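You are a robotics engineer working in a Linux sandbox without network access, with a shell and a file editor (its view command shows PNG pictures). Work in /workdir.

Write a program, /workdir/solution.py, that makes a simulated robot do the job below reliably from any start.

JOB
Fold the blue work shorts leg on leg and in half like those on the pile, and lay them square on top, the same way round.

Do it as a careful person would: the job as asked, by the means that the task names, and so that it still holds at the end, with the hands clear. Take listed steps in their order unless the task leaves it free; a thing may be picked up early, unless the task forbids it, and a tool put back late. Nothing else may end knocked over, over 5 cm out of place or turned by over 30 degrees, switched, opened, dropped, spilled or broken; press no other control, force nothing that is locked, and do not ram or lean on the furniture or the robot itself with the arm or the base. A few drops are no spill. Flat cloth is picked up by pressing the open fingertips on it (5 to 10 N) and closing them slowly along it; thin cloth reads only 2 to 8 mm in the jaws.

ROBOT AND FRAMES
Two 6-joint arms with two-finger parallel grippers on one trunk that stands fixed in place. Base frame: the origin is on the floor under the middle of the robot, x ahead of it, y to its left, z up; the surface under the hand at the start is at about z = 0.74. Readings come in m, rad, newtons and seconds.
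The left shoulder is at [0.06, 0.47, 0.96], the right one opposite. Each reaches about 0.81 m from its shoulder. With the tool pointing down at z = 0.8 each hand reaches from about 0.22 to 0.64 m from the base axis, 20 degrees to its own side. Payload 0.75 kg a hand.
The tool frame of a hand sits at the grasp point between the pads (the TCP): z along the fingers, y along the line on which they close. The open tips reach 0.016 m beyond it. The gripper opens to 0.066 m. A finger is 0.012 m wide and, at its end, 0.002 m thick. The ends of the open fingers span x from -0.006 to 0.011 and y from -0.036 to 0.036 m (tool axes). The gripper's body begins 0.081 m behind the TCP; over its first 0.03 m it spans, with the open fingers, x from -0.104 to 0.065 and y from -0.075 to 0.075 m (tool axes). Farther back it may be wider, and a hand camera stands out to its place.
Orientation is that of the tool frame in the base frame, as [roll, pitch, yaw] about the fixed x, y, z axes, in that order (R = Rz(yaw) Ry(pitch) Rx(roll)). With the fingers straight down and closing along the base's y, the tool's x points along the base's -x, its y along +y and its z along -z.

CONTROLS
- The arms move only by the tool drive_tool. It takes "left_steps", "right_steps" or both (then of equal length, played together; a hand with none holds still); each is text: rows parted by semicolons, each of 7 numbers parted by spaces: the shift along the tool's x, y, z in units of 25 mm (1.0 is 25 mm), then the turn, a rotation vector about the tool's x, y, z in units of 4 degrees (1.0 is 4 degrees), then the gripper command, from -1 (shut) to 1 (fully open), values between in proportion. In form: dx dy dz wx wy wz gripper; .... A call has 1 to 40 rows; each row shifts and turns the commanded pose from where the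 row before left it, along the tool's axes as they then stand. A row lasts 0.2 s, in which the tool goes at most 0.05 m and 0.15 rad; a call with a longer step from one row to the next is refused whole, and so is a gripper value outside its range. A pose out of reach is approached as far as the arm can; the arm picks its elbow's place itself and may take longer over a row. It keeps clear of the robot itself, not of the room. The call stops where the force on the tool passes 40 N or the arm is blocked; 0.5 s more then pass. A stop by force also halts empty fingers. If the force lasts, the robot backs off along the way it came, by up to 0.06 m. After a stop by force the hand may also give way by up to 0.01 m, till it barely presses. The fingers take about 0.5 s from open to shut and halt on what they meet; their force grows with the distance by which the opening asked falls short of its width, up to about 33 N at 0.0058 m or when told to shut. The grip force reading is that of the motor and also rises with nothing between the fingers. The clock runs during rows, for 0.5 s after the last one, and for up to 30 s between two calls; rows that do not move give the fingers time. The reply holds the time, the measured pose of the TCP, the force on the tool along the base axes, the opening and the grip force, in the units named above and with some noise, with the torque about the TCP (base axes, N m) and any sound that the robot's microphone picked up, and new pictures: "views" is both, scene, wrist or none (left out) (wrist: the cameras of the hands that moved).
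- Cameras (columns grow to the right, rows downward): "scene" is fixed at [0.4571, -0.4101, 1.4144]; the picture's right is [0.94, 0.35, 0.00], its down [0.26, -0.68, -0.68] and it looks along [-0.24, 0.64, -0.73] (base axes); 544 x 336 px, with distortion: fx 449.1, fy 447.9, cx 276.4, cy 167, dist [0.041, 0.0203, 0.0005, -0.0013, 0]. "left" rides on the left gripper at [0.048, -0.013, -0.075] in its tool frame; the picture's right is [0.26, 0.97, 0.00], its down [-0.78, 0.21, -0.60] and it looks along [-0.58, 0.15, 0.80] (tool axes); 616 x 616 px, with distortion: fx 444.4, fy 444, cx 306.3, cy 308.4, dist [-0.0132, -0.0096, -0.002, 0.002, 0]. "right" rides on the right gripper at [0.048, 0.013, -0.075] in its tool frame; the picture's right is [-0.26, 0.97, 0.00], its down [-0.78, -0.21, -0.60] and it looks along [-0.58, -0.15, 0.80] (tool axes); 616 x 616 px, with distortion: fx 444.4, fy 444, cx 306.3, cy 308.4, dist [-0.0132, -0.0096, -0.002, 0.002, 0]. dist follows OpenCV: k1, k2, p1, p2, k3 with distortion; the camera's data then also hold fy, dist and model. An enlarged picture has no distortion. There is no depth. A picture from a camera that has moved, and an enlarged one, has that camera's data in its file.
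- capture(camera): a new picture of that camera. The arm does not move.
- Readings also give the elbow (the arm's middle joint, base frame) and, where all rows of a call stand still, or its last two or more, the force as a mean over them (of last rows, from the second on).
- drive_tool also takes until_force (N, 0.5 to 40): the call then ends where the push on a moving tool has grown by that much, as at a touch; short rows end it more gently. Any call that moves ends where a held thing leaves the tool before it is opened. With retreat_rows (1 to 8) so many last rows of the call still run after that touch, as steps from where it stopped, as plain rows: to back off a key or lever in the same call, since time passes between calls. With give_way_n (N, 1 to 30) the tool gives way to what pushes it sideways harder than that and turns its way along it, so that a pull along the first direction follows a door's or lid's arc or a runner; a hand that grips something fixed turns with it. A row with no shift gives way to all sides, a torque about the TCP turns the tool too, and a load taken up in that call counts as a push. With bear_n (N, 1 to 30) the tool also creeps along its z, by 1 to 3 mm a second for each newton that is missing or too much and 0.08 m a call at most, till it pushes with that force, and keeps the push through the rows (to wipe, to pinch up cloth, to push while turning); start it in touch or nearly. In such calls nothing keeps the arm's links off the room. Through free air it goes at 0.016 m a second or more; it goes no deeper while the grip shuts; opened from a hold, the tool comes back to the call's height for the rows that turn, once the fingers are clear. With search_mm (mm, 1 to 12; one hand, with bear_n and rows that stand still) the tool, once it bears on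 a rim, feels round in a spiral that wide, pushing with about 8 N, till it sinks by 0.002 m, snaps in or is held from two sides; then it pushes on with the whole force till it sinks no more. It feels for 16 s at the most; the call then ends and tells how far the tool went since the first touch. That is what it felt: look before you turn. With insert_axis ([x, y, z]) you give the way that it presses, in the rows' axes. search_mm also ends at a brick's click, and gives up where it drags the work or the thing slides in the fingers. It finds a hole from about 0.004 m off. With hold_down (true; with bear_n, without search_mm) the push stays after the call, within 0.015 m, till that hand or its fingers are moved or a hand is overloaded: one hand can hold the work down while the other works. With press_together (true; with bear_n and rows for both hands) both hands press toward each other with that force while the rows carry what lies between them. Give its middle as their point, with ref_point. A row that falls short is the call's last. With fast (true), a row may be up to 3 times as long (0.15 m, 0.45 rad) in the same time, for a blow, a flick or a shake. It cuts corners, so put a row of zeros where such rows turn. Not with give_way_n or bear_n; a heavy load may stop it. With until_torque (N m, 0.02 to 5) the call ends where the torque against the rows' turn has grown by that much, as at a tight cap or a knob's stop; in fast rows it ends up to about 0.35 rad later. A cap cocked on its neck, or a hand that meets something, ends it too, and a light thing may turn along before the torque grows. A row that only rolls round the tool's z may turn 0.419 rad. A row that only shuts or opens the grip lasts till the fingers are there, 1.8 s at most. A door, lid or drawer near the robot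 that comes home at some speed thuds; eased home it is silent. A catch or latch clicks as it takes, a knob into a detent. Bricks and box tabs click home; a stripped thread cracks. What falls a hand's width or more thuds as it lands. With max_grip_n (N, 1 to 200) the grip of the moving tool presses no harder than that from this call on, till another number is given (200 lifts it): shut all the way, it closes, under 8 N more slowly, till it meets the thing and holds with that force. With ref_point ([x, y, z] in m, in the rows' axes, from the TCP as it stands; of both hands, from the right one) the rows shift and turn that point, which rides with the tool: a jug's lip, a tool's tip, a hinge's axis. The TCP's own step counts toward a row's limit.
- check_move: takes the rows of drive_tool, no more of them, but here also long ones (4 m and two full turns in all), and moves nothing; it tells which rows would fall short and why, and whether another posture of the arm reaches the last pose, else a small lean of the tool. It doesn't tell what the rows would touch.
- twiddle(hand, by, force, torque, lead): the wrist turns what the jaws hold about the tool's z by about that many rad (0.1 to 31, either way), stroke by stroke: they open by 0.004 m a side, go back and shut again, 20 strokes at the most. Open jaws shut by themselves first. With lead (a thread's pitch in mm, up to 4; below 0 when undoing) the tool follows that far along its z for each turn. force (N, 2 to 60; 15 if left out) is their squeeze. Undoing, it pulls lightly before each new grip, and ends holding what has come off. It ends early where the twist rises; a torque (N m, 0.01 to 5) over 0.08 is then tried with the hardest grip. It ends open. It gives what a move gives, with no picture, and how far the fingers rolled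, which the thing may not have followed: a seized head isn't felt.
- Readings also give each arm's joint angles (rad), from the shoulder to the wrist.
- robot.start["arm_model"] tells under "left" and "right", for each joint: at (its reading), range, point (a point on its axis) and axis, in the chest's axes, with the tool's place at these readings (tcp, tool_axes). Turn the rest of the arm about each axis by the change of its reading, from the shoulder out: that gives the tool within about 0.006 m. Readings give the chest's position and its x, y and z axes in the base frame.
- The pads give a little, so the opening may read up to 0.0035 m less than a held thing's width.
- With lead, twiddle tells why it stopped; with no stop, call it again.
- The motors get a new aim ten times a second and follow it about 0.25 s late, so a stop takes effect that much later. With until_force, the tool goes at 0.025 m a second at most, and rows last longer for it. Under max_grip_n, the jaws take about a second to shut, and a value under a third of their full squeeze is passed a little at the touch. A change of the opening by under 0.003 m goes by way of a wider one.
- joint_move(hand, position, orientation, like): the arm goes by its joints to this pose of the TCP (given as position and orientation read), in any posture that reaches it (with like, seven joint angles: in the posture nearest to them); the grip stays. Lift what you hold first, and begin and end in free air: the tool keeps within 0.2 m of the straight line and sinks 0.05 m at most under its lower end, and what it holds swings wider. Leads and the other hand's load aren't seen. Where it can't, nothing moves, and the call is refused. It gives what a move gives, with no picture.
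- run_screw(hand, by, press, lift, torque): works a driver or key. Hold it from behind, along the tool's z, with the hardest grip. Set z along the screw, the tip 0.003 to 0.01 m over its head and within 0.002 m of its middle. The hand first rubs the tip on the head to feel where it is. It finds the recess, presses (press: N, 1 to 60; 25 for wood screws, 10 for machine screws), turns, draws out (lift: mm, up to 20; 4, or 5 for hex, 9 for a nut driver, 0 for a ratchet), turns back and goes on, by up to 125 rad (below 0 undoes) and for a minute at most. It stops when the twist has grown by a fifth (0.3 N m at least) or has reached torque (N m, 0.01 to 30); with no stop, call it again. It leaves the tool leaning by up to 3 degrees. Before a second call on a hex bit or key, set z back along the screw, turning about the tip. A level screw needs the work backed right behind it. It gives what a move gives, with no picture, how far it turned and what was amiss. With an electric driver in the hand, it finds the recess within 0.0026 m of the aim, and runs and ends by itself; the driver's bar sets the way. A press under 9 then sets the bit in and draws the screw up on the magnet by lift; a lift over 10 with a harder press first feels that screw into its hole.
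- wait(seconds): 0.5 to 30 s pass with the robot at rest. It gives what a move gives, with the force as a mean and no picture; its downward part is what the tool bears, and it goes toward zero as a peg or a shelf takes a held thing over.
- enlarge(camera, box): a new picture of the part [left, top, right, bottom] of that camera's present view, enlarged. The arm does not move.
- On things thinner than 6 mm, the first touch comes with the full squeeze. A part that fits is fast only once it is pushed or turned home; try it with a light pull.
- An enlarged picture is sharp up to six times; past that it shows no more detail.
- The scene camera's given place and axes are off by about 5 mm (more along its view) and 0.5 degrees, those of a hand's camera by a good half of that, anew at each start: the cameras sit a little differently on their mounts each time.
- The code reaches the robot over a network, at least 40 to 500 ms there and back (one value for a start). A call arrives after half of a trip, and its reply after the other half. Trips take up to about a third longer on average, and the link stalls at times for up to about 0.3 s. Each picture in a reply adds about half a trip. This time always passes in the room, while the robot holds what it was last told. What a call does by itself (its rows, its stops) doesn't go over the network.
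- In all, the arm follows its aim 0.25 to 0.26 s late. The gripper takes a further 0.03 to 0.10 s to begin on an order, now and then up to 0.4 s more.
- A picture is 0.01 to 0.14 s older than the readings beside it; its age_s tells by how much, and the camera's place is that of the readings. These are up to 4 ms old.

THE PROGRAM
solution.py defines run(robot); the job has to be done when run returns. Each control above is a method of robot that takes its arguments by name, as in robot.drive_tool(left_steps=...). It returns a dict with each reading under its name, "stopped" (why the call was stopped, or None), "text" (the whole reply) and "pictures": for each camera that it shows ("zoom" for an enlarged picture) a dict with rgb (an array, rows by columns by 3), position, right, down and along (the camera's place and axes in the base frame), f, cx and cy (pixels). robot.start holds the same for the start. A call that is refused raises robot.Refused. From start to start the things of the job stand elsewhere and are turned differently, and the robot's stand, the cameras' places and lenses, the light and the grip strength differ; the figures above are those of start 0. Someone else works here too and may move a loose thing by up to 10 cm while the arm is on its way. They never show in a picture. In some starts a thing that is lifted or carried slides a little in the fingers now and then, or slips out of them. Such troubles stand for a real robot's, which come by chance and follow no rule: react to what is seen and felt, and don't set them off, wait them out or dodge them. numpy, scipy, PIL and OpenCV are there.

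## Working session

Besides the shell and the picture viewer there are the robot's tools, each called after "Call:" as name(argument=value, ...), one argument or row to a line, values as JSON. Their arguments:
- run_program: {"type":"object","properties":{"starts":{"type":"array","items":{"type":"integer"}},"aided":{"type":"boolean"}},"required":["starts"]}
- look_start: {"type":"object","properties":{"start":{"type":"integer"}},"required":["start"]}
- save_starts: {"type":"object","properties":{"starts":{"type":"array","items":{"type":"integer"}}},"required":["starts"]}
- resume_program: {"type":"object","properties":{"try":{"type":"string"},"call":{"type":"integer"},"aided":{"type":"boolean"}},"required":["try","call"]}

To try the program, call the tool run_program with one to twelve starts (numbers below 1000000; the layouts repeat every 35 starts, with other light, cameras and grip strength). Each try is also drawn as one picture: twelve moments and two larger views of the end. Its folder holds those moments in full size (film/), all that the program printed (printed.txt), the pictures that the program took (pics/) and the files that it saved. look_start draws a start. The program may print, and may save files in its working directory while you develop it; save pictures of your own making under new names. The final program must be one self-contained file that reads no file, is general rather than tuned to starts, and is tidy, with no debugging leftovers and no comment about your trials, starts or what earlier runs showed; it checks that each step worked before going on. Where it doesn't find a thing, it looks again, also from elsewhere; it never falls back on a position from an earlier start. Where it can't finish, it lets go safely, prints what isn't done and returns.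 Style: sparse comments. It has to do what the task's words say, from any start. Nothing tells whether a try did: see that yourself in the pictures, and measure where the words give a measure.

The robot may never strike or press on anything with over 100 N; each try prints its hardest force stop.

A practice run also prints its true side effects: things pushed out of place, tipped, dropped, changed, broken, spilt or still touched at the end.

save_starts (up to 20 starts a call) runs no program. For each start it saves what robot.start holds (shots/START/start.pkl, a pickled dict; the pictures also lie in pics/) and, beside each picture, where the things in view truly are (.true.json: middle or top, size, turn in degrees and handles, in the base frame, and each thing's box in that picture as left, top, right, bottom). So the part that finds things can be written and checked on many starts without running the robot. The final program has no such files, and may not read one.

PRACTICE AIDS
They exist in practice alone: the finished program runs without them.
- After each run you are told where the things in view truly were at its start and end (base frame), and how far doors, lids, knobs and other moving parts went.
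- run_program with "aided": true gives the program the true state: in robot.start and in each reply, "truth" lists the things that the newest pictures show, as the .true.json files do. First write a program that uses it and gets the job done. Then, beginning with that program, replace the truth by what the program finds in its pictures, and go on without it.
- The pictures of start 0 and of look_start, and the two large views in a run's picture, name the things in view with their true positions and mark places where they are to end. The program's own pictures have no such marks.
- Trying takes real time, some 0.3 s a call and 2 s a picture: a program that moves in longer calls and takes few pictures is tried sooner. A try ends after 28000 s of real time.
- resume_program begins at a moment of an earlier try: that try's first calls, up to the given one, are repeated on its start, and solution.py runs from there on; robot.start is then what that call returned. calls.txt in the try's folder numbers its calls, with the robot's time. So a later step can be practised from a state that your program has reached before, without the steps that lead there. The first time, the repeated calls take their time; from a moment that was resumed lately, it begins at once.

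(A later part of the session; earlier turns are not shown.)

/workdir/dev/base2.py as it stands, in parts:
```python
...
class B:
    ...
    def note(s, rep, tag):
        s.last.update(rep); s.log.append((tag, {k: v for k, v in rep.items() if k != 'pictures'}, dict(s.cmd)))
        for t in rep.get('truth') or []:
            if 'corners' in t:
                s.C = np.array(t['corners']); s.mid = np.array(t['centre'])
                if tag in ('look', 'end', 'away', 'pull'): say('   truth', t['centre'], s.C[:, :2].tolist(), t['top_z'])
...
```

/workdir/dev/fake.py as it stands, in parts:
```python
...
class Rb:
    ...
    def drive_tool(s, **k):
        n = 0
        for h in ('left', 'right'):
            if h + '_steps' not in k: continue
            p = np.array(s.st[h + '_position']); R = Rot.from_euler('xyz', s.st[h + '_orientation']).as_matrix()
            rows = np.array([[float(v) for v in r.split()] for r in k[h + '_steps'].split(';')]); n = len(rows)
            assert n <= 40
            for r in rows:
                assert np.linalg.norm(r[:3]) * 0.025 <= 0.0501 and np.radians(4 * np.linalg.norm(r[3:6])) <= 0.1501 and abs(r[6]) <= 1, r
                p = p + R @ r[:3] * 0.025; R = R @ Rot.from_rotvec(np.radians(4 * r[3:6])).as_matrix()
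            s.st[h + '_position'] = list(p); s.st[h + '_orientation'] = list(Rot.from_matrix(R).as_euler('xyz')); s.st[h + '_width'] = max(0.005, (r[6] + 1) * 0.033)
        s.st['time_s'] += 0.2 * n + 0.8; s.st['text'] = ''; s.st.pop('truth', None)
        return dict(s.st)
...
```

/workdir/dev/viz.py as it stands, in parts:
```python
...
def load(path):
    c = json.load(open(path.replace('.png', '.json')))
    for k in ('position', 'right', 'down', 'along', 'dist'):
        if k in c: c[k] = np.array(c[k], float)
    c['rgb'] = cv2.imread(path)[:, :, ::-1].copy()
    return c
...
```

View /workdir/pics/m.png

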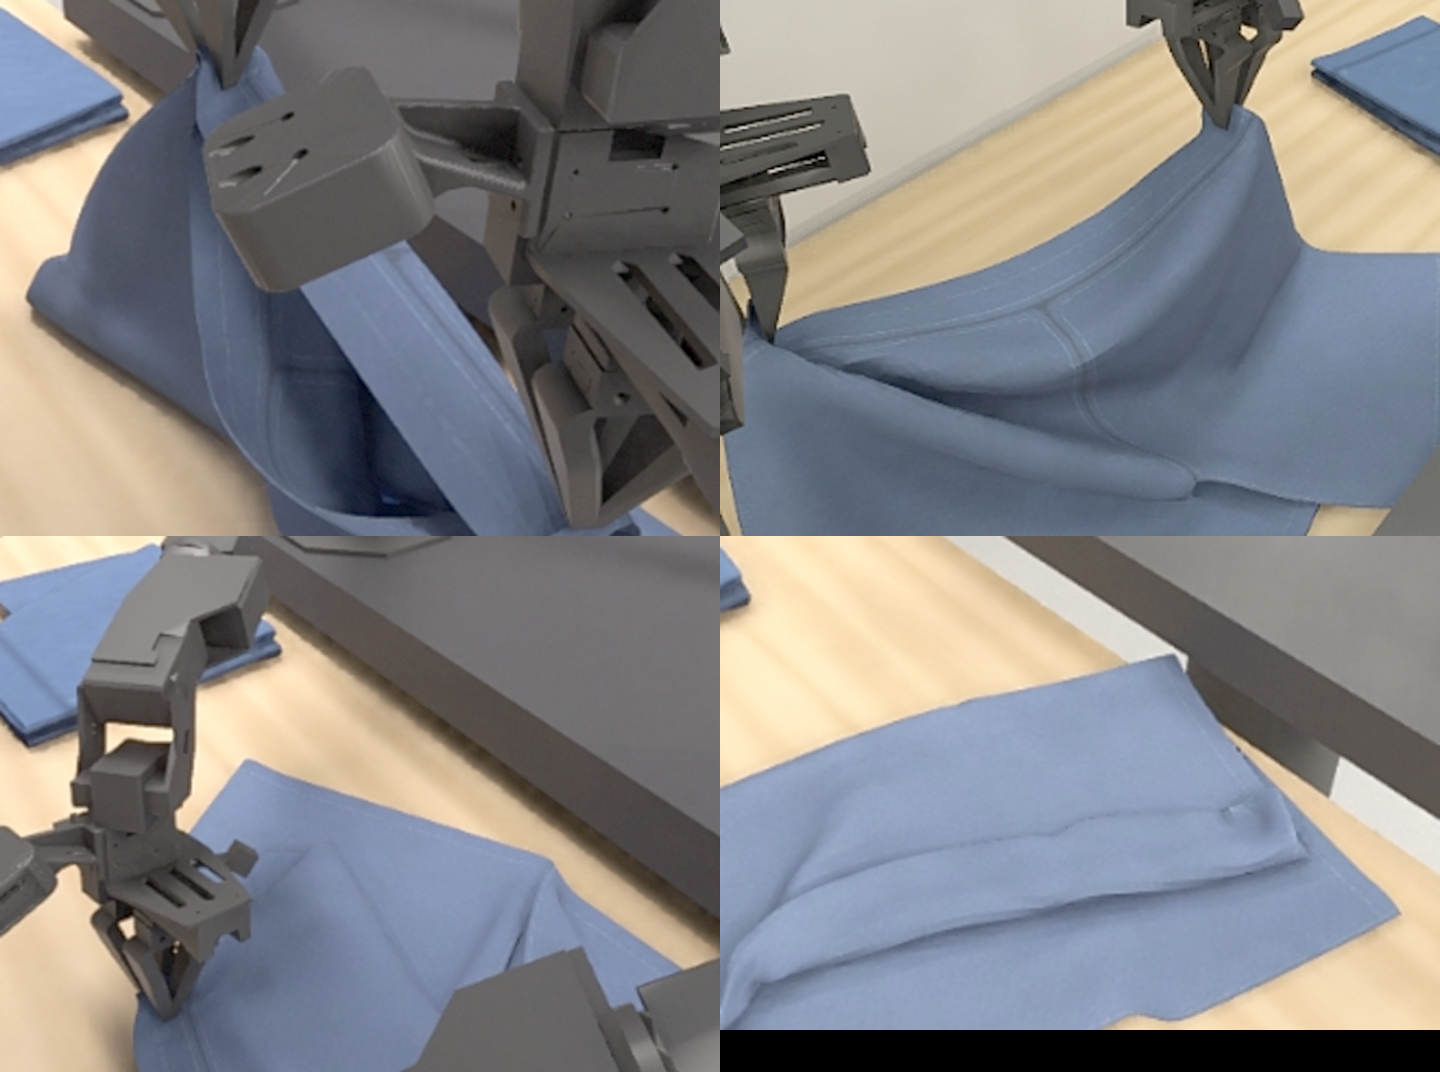

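```bash
cd /workdir; cat > dev/p1_geo.py <<'E'
import numpy as np
import cv2
from scipy.optimize import least_squares
from scipy.spatial.transform import Rotation as Rot

HANDS = ('left', 'right')
SHOULDER = {'left': np.array([0.06, 0.47, 0.96]), 'right': np.array([0.06, -0.47, 0.96])}
TIP = 0.016
TABLE = 0.74
UP = np.array([0.0, 0.0, 1.0])

# Outlines: u runs from the hems to the waist, v to the left.
HALF = np.array([(0.24, 0.0), (0.24, 0.198), (0.197, 0.2), (0.15, 0.227), (0.1, 0.252), (0.05, 0.269), (0.0, 0.281),
                 (-0.052, 0.288), (-0.07, 0.301), (-0.24, 0.317), (-0.24, 0.032), (-0.075, 0.017), (-0.05, 0.0)])
FLAT = np.vstack([HALF, HALF[-2:0:-1] * [1, -1]])
STRIP = HALF[::-1] * [1, -1]


class GiveUp(Exception):
    pass


def unit(angle):
    return np.array([np.cos(angle), np.sin(angle)])


def turn(rotvec):
    return cv2.Rodrigues(np.asarray(rotvec, float))[0]


def rotvec(R):
    return Rot.from_matrix(R).as_rotvec()


def place(pose, uv):
    """Points of a thing, given its pose (x, y, angle), on the table."""
    c, s = unit(pose[2])
    return np.asarray(uv) @ np.array([[c, s], [-s, c]]) + pose[:2]


def within(pose, xy):
    c, s = unit(pose[2])
    return (np.asarray(xy) - pose[:2]) @ np.array([[c, -s], [s, c]])


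def swing(tilt, toward):
    return turn(np.array([np.sin(toward), -np.cos(toward), 0.0]) * tilt)


def tool(yaw, tilt=0.0, toward=None):
    """Fingers down, closing across yaw, then tipped so that they point toward that heading."""
    return swing(tilt, yaw if toward is None else toward) @ turn(UP * yaw) @ np.diag([-1.0, 1.0, -1.0])


def heading(hand, p):
    return np.arctan2(p[1] - SHOULDER[hand][1], p[0] - SHOULDER[hand][0])


def arm(hand, tip, R):
    """The joints' axes, a point on each, and the angle left to the nearest joint limit."""
    upper, fore, crank = 0.3059, 0.3, 0.1974
    base, z = SHOULDER[hand], R[:, 2]
    wrist = tip - (0.2 + TIP) * z
    w = wrist - base
    r, d = np.hypot(w[0], w[1]), np.linalg.norm(w)
    out = np.array([w[0] / r, w[1] / r, 0.0])
    side = np.array([-out[1], out[0], 0.0])
    lift = np.arctan2(r, w[2]) - np.arccos(np.clip((upper ** 2 + d * d - fore ** 2) / (2 * upper * d), -1, 1))
    bend = np.pi - np.arccos(np.clip((upper ** 2 + fore ** 2 - d * d) / (2 * upper * fore), -1, 1))
    elbow = base + upper * (np.sin(lift) * out + np.cos(lift) * UP)
    along = np.sin(lift + bend) * out + np.cos(lift + bend) * UP
    under = np.cos(lift + bend) * out - np.sin(lift + bend) * UP
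    pitch = np.cross(along, z)
    pitch /= np.linalg.norm(pitch) + 1e-9
    room = min(under @ z - 0.1, 1.2217 + crank - lift, bend - 0.2, 2.199 - np.arccos(np.clip(along @ z, -1, 1)), 2.9 - bend)
    room -= 10 * max(0.0, d - upper - fore)
    return np.array([UP, side, side, along, pitch, z]), np.array([base, base, elbow, wrist, wrist, wrist]), room


def levers(hand, tip, R):
    """How the tool turns and shifts for each joint's error."""
    axes, points, _ = arm(hand, tip, R)
    return axes, np.cross(axes, tip - points)


def read_pose(reply, hand):
    R = Rot.from_euler('xyz', reply[hand + '_orientation']).as_matrix()
    return np.array(reply[hand + '_position']) + TIP * R[:, 2], R


E
cat > dev/p2_see.py <<'E'
class View:
    """A picture, split into cloth and table, with the rays to the cloth's edge."""

    def __init__(self, name, reply):
        pic = reply['pictures'][name]
        self.name = name
        self.origin = np.array(pic['position'], float)
        self.axes = np.array([pic['right'], pic['down'], pic['along']], float).T
        self.K = np.array([[pic['f'], 0, pic['cx']], [0, pic.get('fy', pic['f']), pic['cy']], [0, 0, 1]])
        self.dist = np.array(pic.get('dist', np.zeros(5)), float)
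        if name in HANDS:
            self.tip, self.R = read_pose(reply, name)
            self.levers = levers(name, self.tip, self.R)
        self.rgb = cv2.GaussianBlur(pic['rgb'].astype('f4'), (0, 0), 1.0) + 4
        red, blue = self.rgb[..., 0], self.rgb[..., 2]
        hue = np.log(blue / red)
        box = np.ones((3, 3), 'u1')
        cloth, table = [cv2.morphologyEx(m.astype('u1'), cv2.MORPH_OPEN, box, iterations=2) for m in
                        ((hue > 0.25) & (blue > 50), ((hue < -0.06) & (red > 100)) | ((hue < 0.08) & (red > 200)))]
        self.label = cloth.astype('f4') - table
        to_cloth, to_table = [cv2.distanceTransform(1 - m, cv2.DIST_L2, 3) for m in (cloth, table)]
        own = (to_cloth <= to_table).astype('u1')
        rows, cols = np.nonzero((own > cv2.erode(own, box)) & (to_cloth + to_table < 7))
        soft = cv2.GaussianBlur(own.astype('f4'), (0, 0), 2.0)
        out = -np.stack([cv2.Sobel(soft, -1, 1, 0)[rows, cols], cv2.Sobel(soft, -1, 0, 1)[rows, cols]], 1)
        out /= np.linalg.norm(out, axis=1, keepdims=True) + 1e-9
        pixels = np.stack([cols, rows], 1) + 0.5 * out
        self.rays, self.next = self.cast(pixels), self.cast(pixels + out[:, ::-1] * [1, -1])

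    def cast(self, pixels):
        if not len(pixels):
            return np.zeros((0, 3))
        flat = cv2.undistortPoints(np.asarray(pixels, float).reshape(-1, 1, 2), self.K, self.dist).reshape(-1, 2)
        return np.c_[flat, np.ones(len(flat))]

    def camera(self, errors):
        """errors[name]: the mount's turn and shift, then the joints' offsets."""
        e = errors[self.name]
        if self.name not in HANDS:
            return self.origin + self.axes @ e[3:6], turn(e[:3]) @ self.axes
        Q = turn(e[6:] @ self.levers[0])
        origin = self.tip + e[6:] @ self.levers[1] + Q @ (self.origin - self.tip + self.R @ e[3:6])
        return origin, Q @ turn(self.R @ e[:3]) @ self.axes

    def land(self, errors, rays, z):
        origin, axes = self.camera(errors)
        d = rays @ axes.T
        return origin[:2] + d[:, :2] * ((z - origin[2]) / np.minimum(d[:, 2], -1e-3))[:, None]

    def edge(self, errors, z):
        """Edge points on the level z, their outward normals, and their rays."""
        points = self.land(errors, self.rays, z)
        along = self.land(errors, self.next, z) - points
        normals = along[:, ::-1] * [1, -1] / (np.linalg.norm(along, axis=1, keepdims=True) + 1e-12)
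        origin, _ = self.camera(errors)
        ok = np.linalg.norm(points - origin[:2], axis=1) < 2.2 * (origin[2] - z)
        _, first = np.unique(np.round(points[ok] / 0.006), axis=0, return_index=True)
        keep = np.flatnonzero(ok)[first]
        return points[keep], normals[keep], self.rays[keep]

    def sample(self, errors, image, xy, z):
        """The image's values at a grid of places; zero where it doesn't show them."""
        origin, axes = self.camera(errors)
        d = (np.concatenate([xy, np.full(xy.shape[:-1] + (1,), z)], -1) - origin) @ axes
        x, y = d[..., 0] / np.maximum(d[..., 2], 1e-3), d[..., 1] / np.maximum(d[..., 2], 1e-3)
        r2 = np.minimum(x * x + y * y, 1.3)
        k1, k2, p1, p2 = self.dist[:4]
        s = 1 + k1 * r2 + k2 * r2 * r2
        u = self.K[0, 2] + self.K[0, 0] * (x * s + 2 * p1 * x * y + p2 * (r2 + 2 * x * x))
        v = self.K[1, 2] + self.K[1, 1] * (y * s + p1 * (r2 + 2 * y * y) + 2 * p2 * x * y)
        return cv2.remap(image, np.where(r2 < 1.3, u, -9).astype('f4'), v.astype('f4'), cv2.INTER_NEAREST)


CELL = 0.005
GRID = np.stack(np.meshgrid(np.arange(0.0, 1.0, CELL), np.arange(-1.0, 0.8, CELL), indexing='ij'), -1)


def offset(points, outline):
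    """Distance of each point outside the outline, and the outward normal there."""
    step = np.roll(outline, -1, 0) - outline
    rel = points[:, None] - outline
    rel = rel - np.clip((rel * step).sum(2) / (step * step).sum(1), 0, 1)[..., None] * step
    normals = step[:, ::-1] * [1, -1] / np.linalg.norm(step, axis=1, keepdims=True)
    across = (rel * normals).sum(2)
    far = np.hypot(rel[..., 0], rel[..., 1])
    near, each = (far - 1e-4 * np.abs(across)).argmin(1), np.arange(len(points))
    return far[each, near] * np.sign(across[each, near]), normals[near]


def plan_view(views, errors, z=TABLE):
    """The table from above: 1 cloth, -1 bare, 0 unseen."""
    seen = np.array([v.sample(errors, v.label, GRID, z) for v in views])
    return seen.sum(0) / np.maximum(np.abs(seen).sum(0), 1)


def search(plan, outline, angles, allowed=None):
    """The pose at which the outline best covers cloth and is ringed by bare table."""
    best = (-np.inf, None)
    n = int(np.linalg.norm(outline, axis=1).max() / CELL) + 8
    for angle in angles:
        inside = np.zeros((2 * n + 1, 2 * n + 1), 'u1')
        cv2.fillPoly(inside, [np.round(8 * (place([0, 0, angle], outline)[:, ::-1] / CELL + n)).astype('i4')], 1, shift=3)
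        ring = cv2.dilate(inside, cv2.getStructuringElement(cv2.MORPH_ELLIPSE, (13, 13))) - inside
        score = cv2.filter2D(plan.astype('f4'), -1, inside.astype('f4') - ring, borderType=cv2.BORDER_CONSTANT)
        if allowed is not None:
            score[~allowed] = -np.inf
        i = np.unravel_index(score.argmax(), score.shape)
        if score[i] > best[0]:
            best = (score[i], np.array([*GRID[i], angle]))
    return best[1]


def matched(points, normals, outline, pose, gate):
    gap, out = offset(points, place(pose, outline))
    return (np.abs(gap) < gate) & ((normals * out).sum(1) > 0.6), gap, out


def calibrate(views, pose):
    """Fits the flat shorts' pose together with the errors of the cameras and the joints."""
    spread = {'scene': np.array([0.009] * 3 + [0.005, 0.005, 0.008])}
    spread.update({h: np.array([0.005] * 3 + [0.003] * 3 + [0.01, 0.01, 0.01, 0.035, 0.035, 0.05]) for h in HANDS})
    scale = np.concatenate([[0.1] * 3, *spread.values()])
    start = np.concatenate([pose, np.zeros(len(scale) - 3)])

    def unpack(x):
        x = start + x * scale
        return x[:3], dict(zip(spread, np.split(x[3:], [6, 18])))

    x, z = np.zeros(len(scale)), TABLE + 0.003
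    for gate in (0.06, 0.045, 0.03, 0.02, 0.012, 0.008, 0.006):
        pose, errors = unpack(x)
        pairs = []
        for view in views:
            points, normals, rays = view.edge(errors, z)
            ok, gap, out = matched(points, normals, FLAT, pose, gate)
            pairs.append((view, rays[ok], within(pose, points[ok] - gap[ok, None] * out[ok]), within([0, 0, pose[2]], out[ok])))

        def gaps(x):
            pose, errors = unpack(x)
            return np.concatenate([((within(pose, v.land(errors, rays, z)) - foot) * out).sum(1) for v, rays, foot, out in pairs])

        for _ in range(2):
            r = gaps(x)
            J = np.array([gaps(x + 1e-3 * e) - r for e in np.eye(len(x))]).T / 1e-3
            weight = 1 / (1 + (3 * r / gate) ** 2) / 0.006 ** 2
            x = x - np.linalg.solve(J.T @ (J * weight[:, None]) + np.eye(len(x)), J.T @ (weight * r) + x)
    return unpack(x)


def refine(views, errors, outline, pose, z=TABLE + 0.003, keep=None, gates=(0.04, 0.025, 0.015, 0.008)):
    """Moves the outline onto the edges seen; also gives the length of edge that fits."""
    points, normals = [np.vstack(part) for part in zip(*[v.edge(errors, z)[:2] for v in views])]
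    start = pose = np.array(pose, float)
    for gate in np.repeat(gates, 3):
        ok, gap, out = matched(points, normals, outline, pose, gate)
        if keep is not None:
            ok &= keep(within(pose, points))
        arms = points[ok] - pose[:2]
        J = np.c_[out[ok], arms[:, 0] * out[ok, 1] - arms[:, 1] * out[ok, 0]]
        weight = 1 / (1 + (3 * gap[ok] / gate) ** 2)
        prior = np.diag([0.02, 0.02, 0.001])
        pose = pose + np.linalg.solve(J.T @ (J * weight[:, None]) + prior, J.T @ (weight * gap[ok]) + prior @ (start - pose))
    return pose, 0.02 * len(np.unique(np.round(points[ok] / 0.02), axis=0))


def agreement(plan, outline, pose, slack=0.015):
    """Areas: cloth seen inside the outline, table seen inside it, cloth seen just outside it."""
    inside = np.zeros(plan.shape, 'u1')
    cv2.fillPoly(inside, [np.round(8 * (place(pose, outline) - GRID[0, 0])[:, ::-1] / CELL).astype('i4')], 1, shift=3)
    depth = CELL * (cv2.distanceTransform(inside, cv2.DIST_L2, 3) - cv2.distanceTransform(1 - inside, cv2.DIST_L2, 3))
    rim = (depth < -slack) & (depth > -slack - 0.02)
    return np.array([((plan > 0.5) & (depth > 0)).sum(), ((plan < -0.5) & (depth > slack)).sum(), ((plan > 0.5) & rim).sum()]) * CELL ** 2


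E
cat > /tmp/cal3.py <<'E'
import sys,pickle,time
exec(open('/workdir/dev/p1_geo.py').read()+open('/workdir/dev/p2_see.py').read())
np.set_printoptions(precision=1,suppress=True,linewidth=190)
Z={'scene':np.zeros(6),'left':np.zeros(12),'right':np.zeros(12)}
T={'left':[((0.27,0.3),tool(-1.0)),((0.57,0.22),tool(-1.0)),((0.56,-0.08),tool(-0.8,0.9))],'right':[((0.26,0.2),tool(1.5,0.75)),((0.26,-0.2),tool(1.5)),((0.42,-0.6),tool(0))]}
def tips(err,pose):
    o=[]
    for h in HANDS:
        for xy,R in T[h]:
            p=np.array([*xy,0.74]); q=p+err[h][6:]@levers(h,p,R)[1]; o.append([*within(pose,q[:2]),q[2]])
    return np.array(o)
sets=[[0,1],[0,1,4],[0,1,2,4],[0,1,9],[0,1,7,9],[0,1,2,4,9],[0,1,5,9]]; E={i:[] for i in range(len(sets))}; M=[]
for s in (0,10,13,16,17,2,21,22,3,4):
    L=pickle.load(open(f'/workdir/runs/008_start{s}/log.pkl','rb')); V=[]
    for i in range(12):
        r=L[i][1]
        for p in r['pictures'].values(): p['rgb']=cv2.imdecode(p['rgb'],1)
        V.append([View(n,r) for n in r['pictures']])
    C=np.array([t for t in L[1][1]['truth'] if 'corners' in t][0]['corners'])[:,:2]
    o=np.argsort(C[:,0]); hem=C[o[:2]].mean(0); w=C[o[2:]].mean(0); tr=np.array([*(hem+w)/2,np.arctan2(*(w-hem)[::-1])])
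    def run(idx):
        v=sum([V[i] for i in idx],[]); p0=search(plan_view(v,Z),FLAT,np.arange(-0.5,0.51,0.1)); return calibrate(v,p0),p0,v
    t=time.time(); (pose,err),p0,v=run(range(12)); t=time.time()-t; M.append(np.r_[err['left'][:6],err['right'][:6],pose-tr])
    print(s,round(t,1),(p0-tr)*1000,(pose-tr)*1000,np.degrees(err['left'][6:]),np.degrees(err['right'][6:]),agreement(plan_view(v,err),FLAT,pose)*1e4,round(refine(v,err,FLAT,pose)[1],2))
    for k,idx in enumerate(sets):
        t=time.time(); (p2,e2),_,_=run(idx); E[k].append(np.linalg.norm(tips(e2,p2)-tips(err,pose),axis=1)*1000)
print(round(time.time()-t,2)); print(np.mean(M,0)*1000,np.std(M,0)*1000)
for k,idx in enumerate(sets): print(idx,np.mean(E[k],0),np.max(E[k],0))
E
python3 /tmp/cal3.py
```

```text
0 2.8 [  5.3 -26.   -4.2] [ 2.4  5.8 15.3] [ 0.6  0.5  0.1  1.5  2.1 -2.6] [ 0.3  0.3 -0.7  1.6 -1.7 -3.8] [2527.3    0.     0.2] 2.46
10 2.9 [-4.7 -5.7 -3.1] [4.5 0.7 1.7] [ 0.3  0.4  0.   0.  -0.9 -4.3] [-0.2  0.2  0.   0.8 -1.6  0.4] [2539.8    0.     6.5] 2.34
13 2.7 [  0.3 -10.7  -3.1] [0.9 3.1 7.9] [ 0.1  0.5 -0.5  1.8  2.4  3.8] [ 0.4  0.1 -0.4  0.3 -0.6  1.7] [2528.8    0.     0. ] 2.28
16 3.0 [15.3 -6.  -4.2] [4.7 5.  6.4] [ 1.1  0.3 -0.1 -0.7  0.6  0.8] [-1.3 -0.2 -0.1  5.3 -2.1  0. ] [2513.2    0.     0.2] 2.56
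17 2.9 [25.3  4.  -4.2] [-1.8 -1.6 -8.1] [ 1.   0.1 -0.2 -3.5  0.4  0.4] [-1.6 -0.   0.1  3.7  1.3 -2.3] [2503.    0.    0.] 2.78
2 2.9 [  5.3 -10.7  -3.1] [0.  1.7 2.9] [-0.2  0.3  0.1  1.8  0.4  2.5] [ 0.1  0.5 -0.7  0.3  0.6 -4.6] [2534.     0.     0.2] 2.42
21 2.8 [ 0.3 14.3 -3.1] [ 1.3 -3.8 -3.4] [ 0.8  0.1 -0.3 -2.9  0.2  0.3] [ 0.7  0.4 -0.1 -2.9 -0.5 -0.9] [2511.2    0.     0. ] 2.6
22 2.8 [-4.7 -0.7 -3.1] [  3.8  -5.2 -12.9] [ 0.5  0.2 -0.2 -3.  -2.1 -3.7] [-1.3  0.1  0.2  1.9  0.4 -1.5] [2531.5    0.     0. ] 2.54
3 2.7 [-4.7 -0.7 -3.1] [ 8.5 -0.1  1.5] [ 0.2  0.3 -0.5 -0.2 -1.4 -4.3] [ 0.2  0.5 -0.5 -0.4 -2.  -0.8] [2527.8    0.     0. ] 3.0
4 2.7 [ -4.7 -11.   -4.2] [-2.8 -1.  -1.6] [-0.4  0.6 -0.6  1.5  1.8 -3.7] [ 0.8  0.3  0.1 -2.3  0.1 -1.5] [2526.     0.     1.2] 2.28
1.18
[ 1.   1.1 -0.1 -2.1 -0.3 -0.5 -2.2 -0.1 -0.2 -0.3 -0.1 -0.3  2.2  0.5  1. ] [1.7 2.9 0.5 1.6 0.9 2.  3.  3.5 0.4 2.9 1.4 1.7 3.2 3.4 7.7]
[0, 1] [3.8 4.1 4.7 6.8 3.8 4.6] [ 7.5  7.7 10.4 12.7  7.6  7.8]
[0, 1, 4] [3.3 3.  3.3 3.7 2.6 3.5] [6.2 6.  7.2 5.6 3.7 6.2]
[0, 1, 2, 4] [2.5 2.6 3.3 2.4 1.6 2.4] [5.4 5.5 6.3 4.  3.7 4.5]
[0, 1, 9] [2.6 3.3 3.8 4.  2.3 4.4] [5.5 6.2 7.2 8.2 5.  6.5]
[0, 1, 7, 9] [1.6 2.2 2.8 2.7 1.9 3.4] [3.1 5.2 5.8 6.2 3.6 6.5]
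[0, 1, 2, 4, 9] [1.7 1.7 2.2 1.7 1.4 1.6] [3.2 3.2 3.5 3.6 2.3 3.3]
[0, 1, 5, 9] [2.3 2.3 2.7 2.5 2.1 2.8] [4.1 4.9 5.3 4.2 4.  4.2]
```

```bash
cd /workdir; for s in 31 15 26; do grep -E "hover|pinch| up |crept" runs/010_start$s/log.txt | tail -8 | cut -c1-150; echo; done; grep -E "lift|pull|fold|truth|FLAT" runs/010_start31/log.txt | cut -c1-170 | tail -16
```

```text
#10 [17.2] hover left p=[ 0.271 -0.183  0.753] e=[ 2.  1. 15.] re=[-0.2 -0.3 -0. ] F=[-4.3, 17.4, 15.2] w=0.0658 g=0.1
#10 [17.2] hover right p=[ 0.652 -0.078  0.749] e=[ 1.  4. 11.] re=[ 1.1 -0.1 -0.1] F=[-7.4, -3.4, 7.4] w=0.0659 g=0.5
#11 [20.0] pinch left p=[ 0.3   -0.197  0.753] e=[ -0. -14.  14.] re=[-1.3 -0.9 -0.3] F=[-6.2, 8.3, 11.1] w=0.0034 g=33.2
#11 [20.0] pinch right p=[ 0.648 -0.051  0.749] e=[18.  8. 10.] re=[ 1.5 -1.4 -0.4] F=[-7.7, -7.0, 11.0] w=0.0037 g=3.6
#12 [21.5] up left p=[ 0.298 -0.187  0.754] e=[ -2.  -4. -25.] re=[ 1.4  0.1 -0.3] F=[4.3, -9.2, -4.3] w=0.0033 g=32.7
#12 [21.5] up right p=[ 0.635 -0.054  0.749] e=[  5.   5. -30.] re=[-0.5  1.3 -0.4] F=[5.6, 2.6, -2.2] w=0.0025 g=33.3
   crept left 0.0246
   crept right 0.0313

#19 [40.6] hover left p=[0.582 0.077 0.785] e=[-4.  3. 47.] re=[ 0.6  0.7 -0. ] F=[-8.8, 6.1, 0.6] w=0.0661 g=0.0
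#19 [40.6] hover right p=[0.234 0.176 0.806] e=[  4. -13.  68.] re=[-0.9 -0.  -0.3] F=[-0.5, -9.0, 5.3] w=0.0654 g=0.0
#20 [43.8] pinch left p=[0.591 0.071 0.768] e=[  9.  -6. -19.] re=[-0.4 -0.7 -0.1] F=[-10.5, 7.4, 1.8] w=0.0001 g=17.2
#20 [43.8] pinch right p=[0.232 0.186 0.788] e=[ -2.  10. -20.] re=[-0.3  0.2  0.3] F=[-3.5, -11.4, 2.9] w=0.0001 g=16.2
#21 [45.1] up left p=[0.583 0.076 0.775] e=[  2.  -1. -51.] re=[ 1.3  1.6 -0.2] F=[-0.6, 0.1, -3.1] w=0.0001 g=17.6
#21 [45.1] up right p=[0.23  0.182 0.796] e=[ -4.   5. -51.] re=[-2.3  0.9  0.2] F=[1.5, 5.3, -4.4] w=0.0001 g=15.5
   crept left 0.0469
   crept right 0.0522

#11 [18.1] hover left p=[0.603 0.087 0.786] e=[-8. -1. 48.] re=[ 0.6  0.6 -0.1] F=[-9.0, 5.3, 1.6] w=0.0664 g=0.0
#11 [18.1] hover right p=[0.23  0.163 0.802] e=[  7. -10.  64.] re=[-1.4 -0.1 -0. ] F=[-1.2, -3.0, 1.9] w=0.0659 g=0.0
#12 [20.9] pinch left p=[0.588 0.062 0.77 ] e=[  7.  -3. -17.] re=[-0.3 -0.   0. ] F=[-8.0, 6.4, 1.5] w=0.0001 g=23.2
#12 [20.9] pinch right p=[0.258 0.173 0.786] e=[ -3.  10. -17.] re=[ 0.1  0.3 -0.1] F=[-4.1, -11.1, 0.9] w=0.0002 g=23.3
#13 [21.9] up left p=[0.584 0.065 0.78 ] e=[  3.  -0. -48.] re=[1.3 1.8 0.1] F=[-0.2, 0.1, -3.7] w=0.0001 g=23.3
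#13 [21.9] up right p=[0.255 0.166 0.796] e=[ -6.   3. -46.] re=[-2.2  1.3  0.2] F=[-0.3, -0.9, -4.2] w=0.0002 g=23.9
   crept left 0.0444
   crept right 0.0443

   truth [0.449, 0.109, 0.742] [[0.23, -0.22], [0.692, -0.079], [0.682, 0.316], [0.204, 0.414]] 0.756
   truth [0.449, 0.109, 0.742] [[0.23, -0.22], [0.692, -0.079], [0.682, 0.316], [0.204, 0.414]] 0.756
FLAT [0.452 0.108] 2.619151242092159
#13 [25.2] lift left p=[0.289 0.05  1.081] e=[-0.  6. -4.] re=[ 2.2  0.5 -0. ] F=[-0.1, 0.4, -4.2] w=0.0033 g=32.9
#13 [25.2] lift right p=[0.616 0.071 0.96 ] e=[-7. -9.  1.] re=[-0.5  1.2 -0. ] F=[-5.4, -7.1, -1.3] w=0.0025 g=33.0
   truth [0.42, -0.052, 0.834] [[0.608, -0.208], [0.675, 0.05], [0.238, 0.273], [0.214, -0.168]] 1.106
#14 [28.3] pull left p=[ 0.246 -0.171  1.095] e=[-2. 11. 10.] re=[ 1.4 -0.2  0.3] F=[-3.7, 12.8, -6.1] w=0.0033 g=32.8
#14 [28.3] pull right p=[ 0.575 -0.185  0.955] e=[-8. -5. -4.] re=[-0.   1.5  0.2] F=[-5.0, -2.9, -4.8] w=0.0021 g=32.7
#15 [31.1] fold left p=[ 0.254 -0.031  0.91 ] e=[-1. 11. -0.] re=[ 2.1  0.2 -0.3] F=[4.3, -7.9, 0.0] w=0.0033 g=32.5
#15 [31.1] fold right p=[ 0.58  -0.099  0.863] e=[-7. -7. 11.] re=[0.3 0.2 0.2] F=[-5.0, -3.4, 0.6] w=0.0025 g=33.1
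#16 [33.9] fold left p=[0.267 0.164 0.776] e=[ 2.  8. 21.] re=[-0.6 -0.7 -0. ] F=[1.0, -1.4, 2.9] w=0.0033 g=33.0
#16 [33.9] fold right p=[0.588 0.025 0.773] e=[-6. -6. 18.] re=[ 0.1 -0.3  0.2] F=[0.8, 0.8, 2.6] w=0.0023 g=32.9
   truth [0.425, 0.034, 0.747] [[0.629, -0.135], [0.675, 0.045], [0.24, 0.273], [0.173, 0.011]] 0.781
   truth [0.425, 0.034, 0.747] [[0.629, -0.135], [0.675, 0.045], [0.24, 0.273], [0.173, 0.011]] 0.781
```

```bash
cd /workdir; python3 - <<'E'
import pickle, numpy as np
L=pickle.load(open('runs/010_start31/log.pkl','rb'))
print(L[11][1]['text'][:1500])
for s in (0,13,3):
  L=pickle.load(open(f'runs/008_start{s}/log.pkl','rb'))
  for i,l in enumerate(L):
    if l[0]=='hover':
        print(s,[ (np.round((np.array(L[j][1][h+'_position'])-L[i][1][h+'_position'])*1000).tolist() if j>i else round(L[j][1][h+'_position'][2],3), L[j][1][h+'_force'][2]) for h in ('left',) for j in (i,i+1,i+2)], L[i+2][1]['left_width'],L[i+2][1]['right_width'])
E
```

```text
time_s: 20.0
left_position: [0.299, -0.1851, 0.7643]
left_orientation: [3.121, 0.823, 1.597]
left_force: [-6.2, 8.3, 11.1]
left_torque: [-0.06, -0.03, 0.09]
left_width: 0.0034
left_grip_force: 33.2
left_joint angles: [1.145, 1.103, 0.0, 0.962, 0.773, 0.393, -1.012]
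left_elbow: [0.1811, 0.2029, 1.0422]
right_position: [0.6394, -0.0595, 0.7597]
right_orientation: [3.138, 0.836, -2.377]
right_force: [-7.7, -7.0, 11.0]
right_torque: [0.04, 0.03, -0.01]
right_width: 0.0037
right_grip_force: 3.6
right_joint angles: [0.576, 1.14, 0.0, 0.906, 0.492, 0.304, -0.6]
right_elbow: [0.3093, -0.3103, 1.0317]
left joints allow a turn about the tool's z of: [2.094, -4.014]
right joints allow a turn about the tool's z of: [3.665, -2.443]
chest position: [-0.0004, 0.0, 0.9601]
chest axes: [[1.0, 0.0, 0.0003], [0.0, 1.0, -0.0001], [-0.0003, 0.0001, 1.0]]
0 [(0.762, 7.2), ([0.0, 0.0, -0.0], 9.4), ([2.0, -1.0, -0.0], 3.6)] 0.0162 0.0163
0 [(0.767, 1.3), ([2.0, -1.0, -4.0], 8.4), ([7.0, -8.0, -4.0], 14.4)] 0.0038 0.0033
0 [(0.771, 2.1), ([0.0, 0.0, -12.0], 4.0), ([2.0, -4.0, -13.0], 15.5)] 0.0069 0.0024
0 [(0.767, 1.2), ([-0.0, 0.0, -7.0], 3.1), ([1.0, -6.0, -8.0], 6.8)] 0.0032 0.0038
0 [(0.77, 1.9), ([0.0, 0.0, -10.0], 1.9), ([4.0, -1.0, -11.0], 11.2)] 0.0033 0.0076
13 [(0.762, 14.0), ([0.0, -0.0, 0.0], 12.5), ([2.0, -2.0, -0.0], 11.4)] 0.0073 0.0074
13 [(0.765, 4.4), ([2.0, -2.0, -1.0], 14.0), ([6.0, -8.0, -1.0], 17.2)] 0.0079 0.0059
13 [(0.777, 2.4), ([-0.0, 0.0, -7.0], 2.6), ([0.0, -0.0, -18.0], 9.3)] 0.0 0.0
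13 [(0.767, 2.3), ([2.0, -2.0, -2.0], 11.0), ([4.0, -9.0, -3.0], 4.1)] 0.0197 0.019
13 [(0.764, 1.7), ([2.0, -1.0, -3.0], 22.2), ([1.0, -4.0, -5.0], 16.1)] 0.0069 0.0068
3 [(0.76, 1.8), ([1.0, -2.0, -2.0], 17.2), ([1.0, -3.0, -1.0], 8.8)] 0.0075 0.0026
3 [(0.762, 1.0), ([0.0, 0.0, -5.0], 7.0), ([2.0, -8.0, -5.0], 12.1)] 0.0081 0.0079
3 [(0.779, 2.7), ([0.0, 0.0, -12.0], 2.4), ([2.0, -3.0, -22.0], 15.4)] 0.0072 0.007
3 [(0.765, 1.6), ([-0.0, 1.0, -6.0], 5.9), ([5.0, -7.0, -7.0], 9.7)] 0.0032 0.0067
3 [(0.772, 2.0), ([0.0, 0.0, -9.0], 2.1), ([2.0, -2.0, -15.0], 11.5)] 0.0064 0.0074
```

```bash
cd /workdir; python3 - <<'E'
import pickle, numpy as np
from scipy.spatial.transform import Rotation as Rot
R=[]
for s in (0,10,13,16,17,2,21,22,3,4):
  L=pickle.load(open(f'runs/008_start{s}/log.pkl','rb')); k=0
  for i,l in enumerate(L):
    if l[0]=='hover':
        for h in ('left','right'):
            r=L[i+2][1]; t=np.degrees(np.arccos(-Rot.from_euler('xyz',r[h+'_orientation']).as_matrix()[2,2]))
            R.append(((7,10,14)[(k+s)%3],round(t),r[h+'_width']*1000,r[h+'_force'][2]))
        k+=1
R=np.array(R)
for f in (7,10,14):
    for lo,hi in ((0,10),(10,25),(25,60)):
        m=(R[:,0]==f)&(R[:,1]>=lo)&(R[:,1]<hi); print(f,lo,np.sort(R[m,2]).round(1).tolist())
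E
```

```text
7 0 [0.0, 0.0, 0.1, 0.1, 0.3, 2.2, 2.4, 2.6, 3.2, 3.6, 3.6, 3.8, 7.1, 7.4, 15.1, 15.9]
7 10 [0.0, 0.0, 0.2, 2.3, 3.2, 3.3, 3.5, 6.7, 6.7, 6.9, 7.0, 7.5, 16.2, 16.3]
7 25 []
10 0 [0.1, 1.3, 2.3, 3.2, 3.3, 3.3, 6.4, 6.8, 6.9, 7.4, 7.8, 7.9, 8.1, 8.1, 8.7, 19.0]
10 10 [0.0, 1.9, 3.1, 3.5, 3.5, 3.8, 6.2, 6.3, 6.4, 6.5, 7.3, 7.4, 7.4, 7.4, 7.6, 7.8, 8.1, 8.6, 9.2, 19.7]
10 25 []
14 0 [2.4, 2.4, 3.5, 5.3, 6.2, 6.8, 6.9, 6.9, 6.9, 7.1, 7.2, 7.3, 7.4, 7.5, 8.6, 12.2, 12.8, 19.4]
14 10 [2.4, 3.9, 5.4, 5.9, 6.3, 7.0, 7.3, 7.4, 7.5, 7.8, 7.9, 8.4, 8.5, 8.9, 11.6, 15.1]
14 25 []
```

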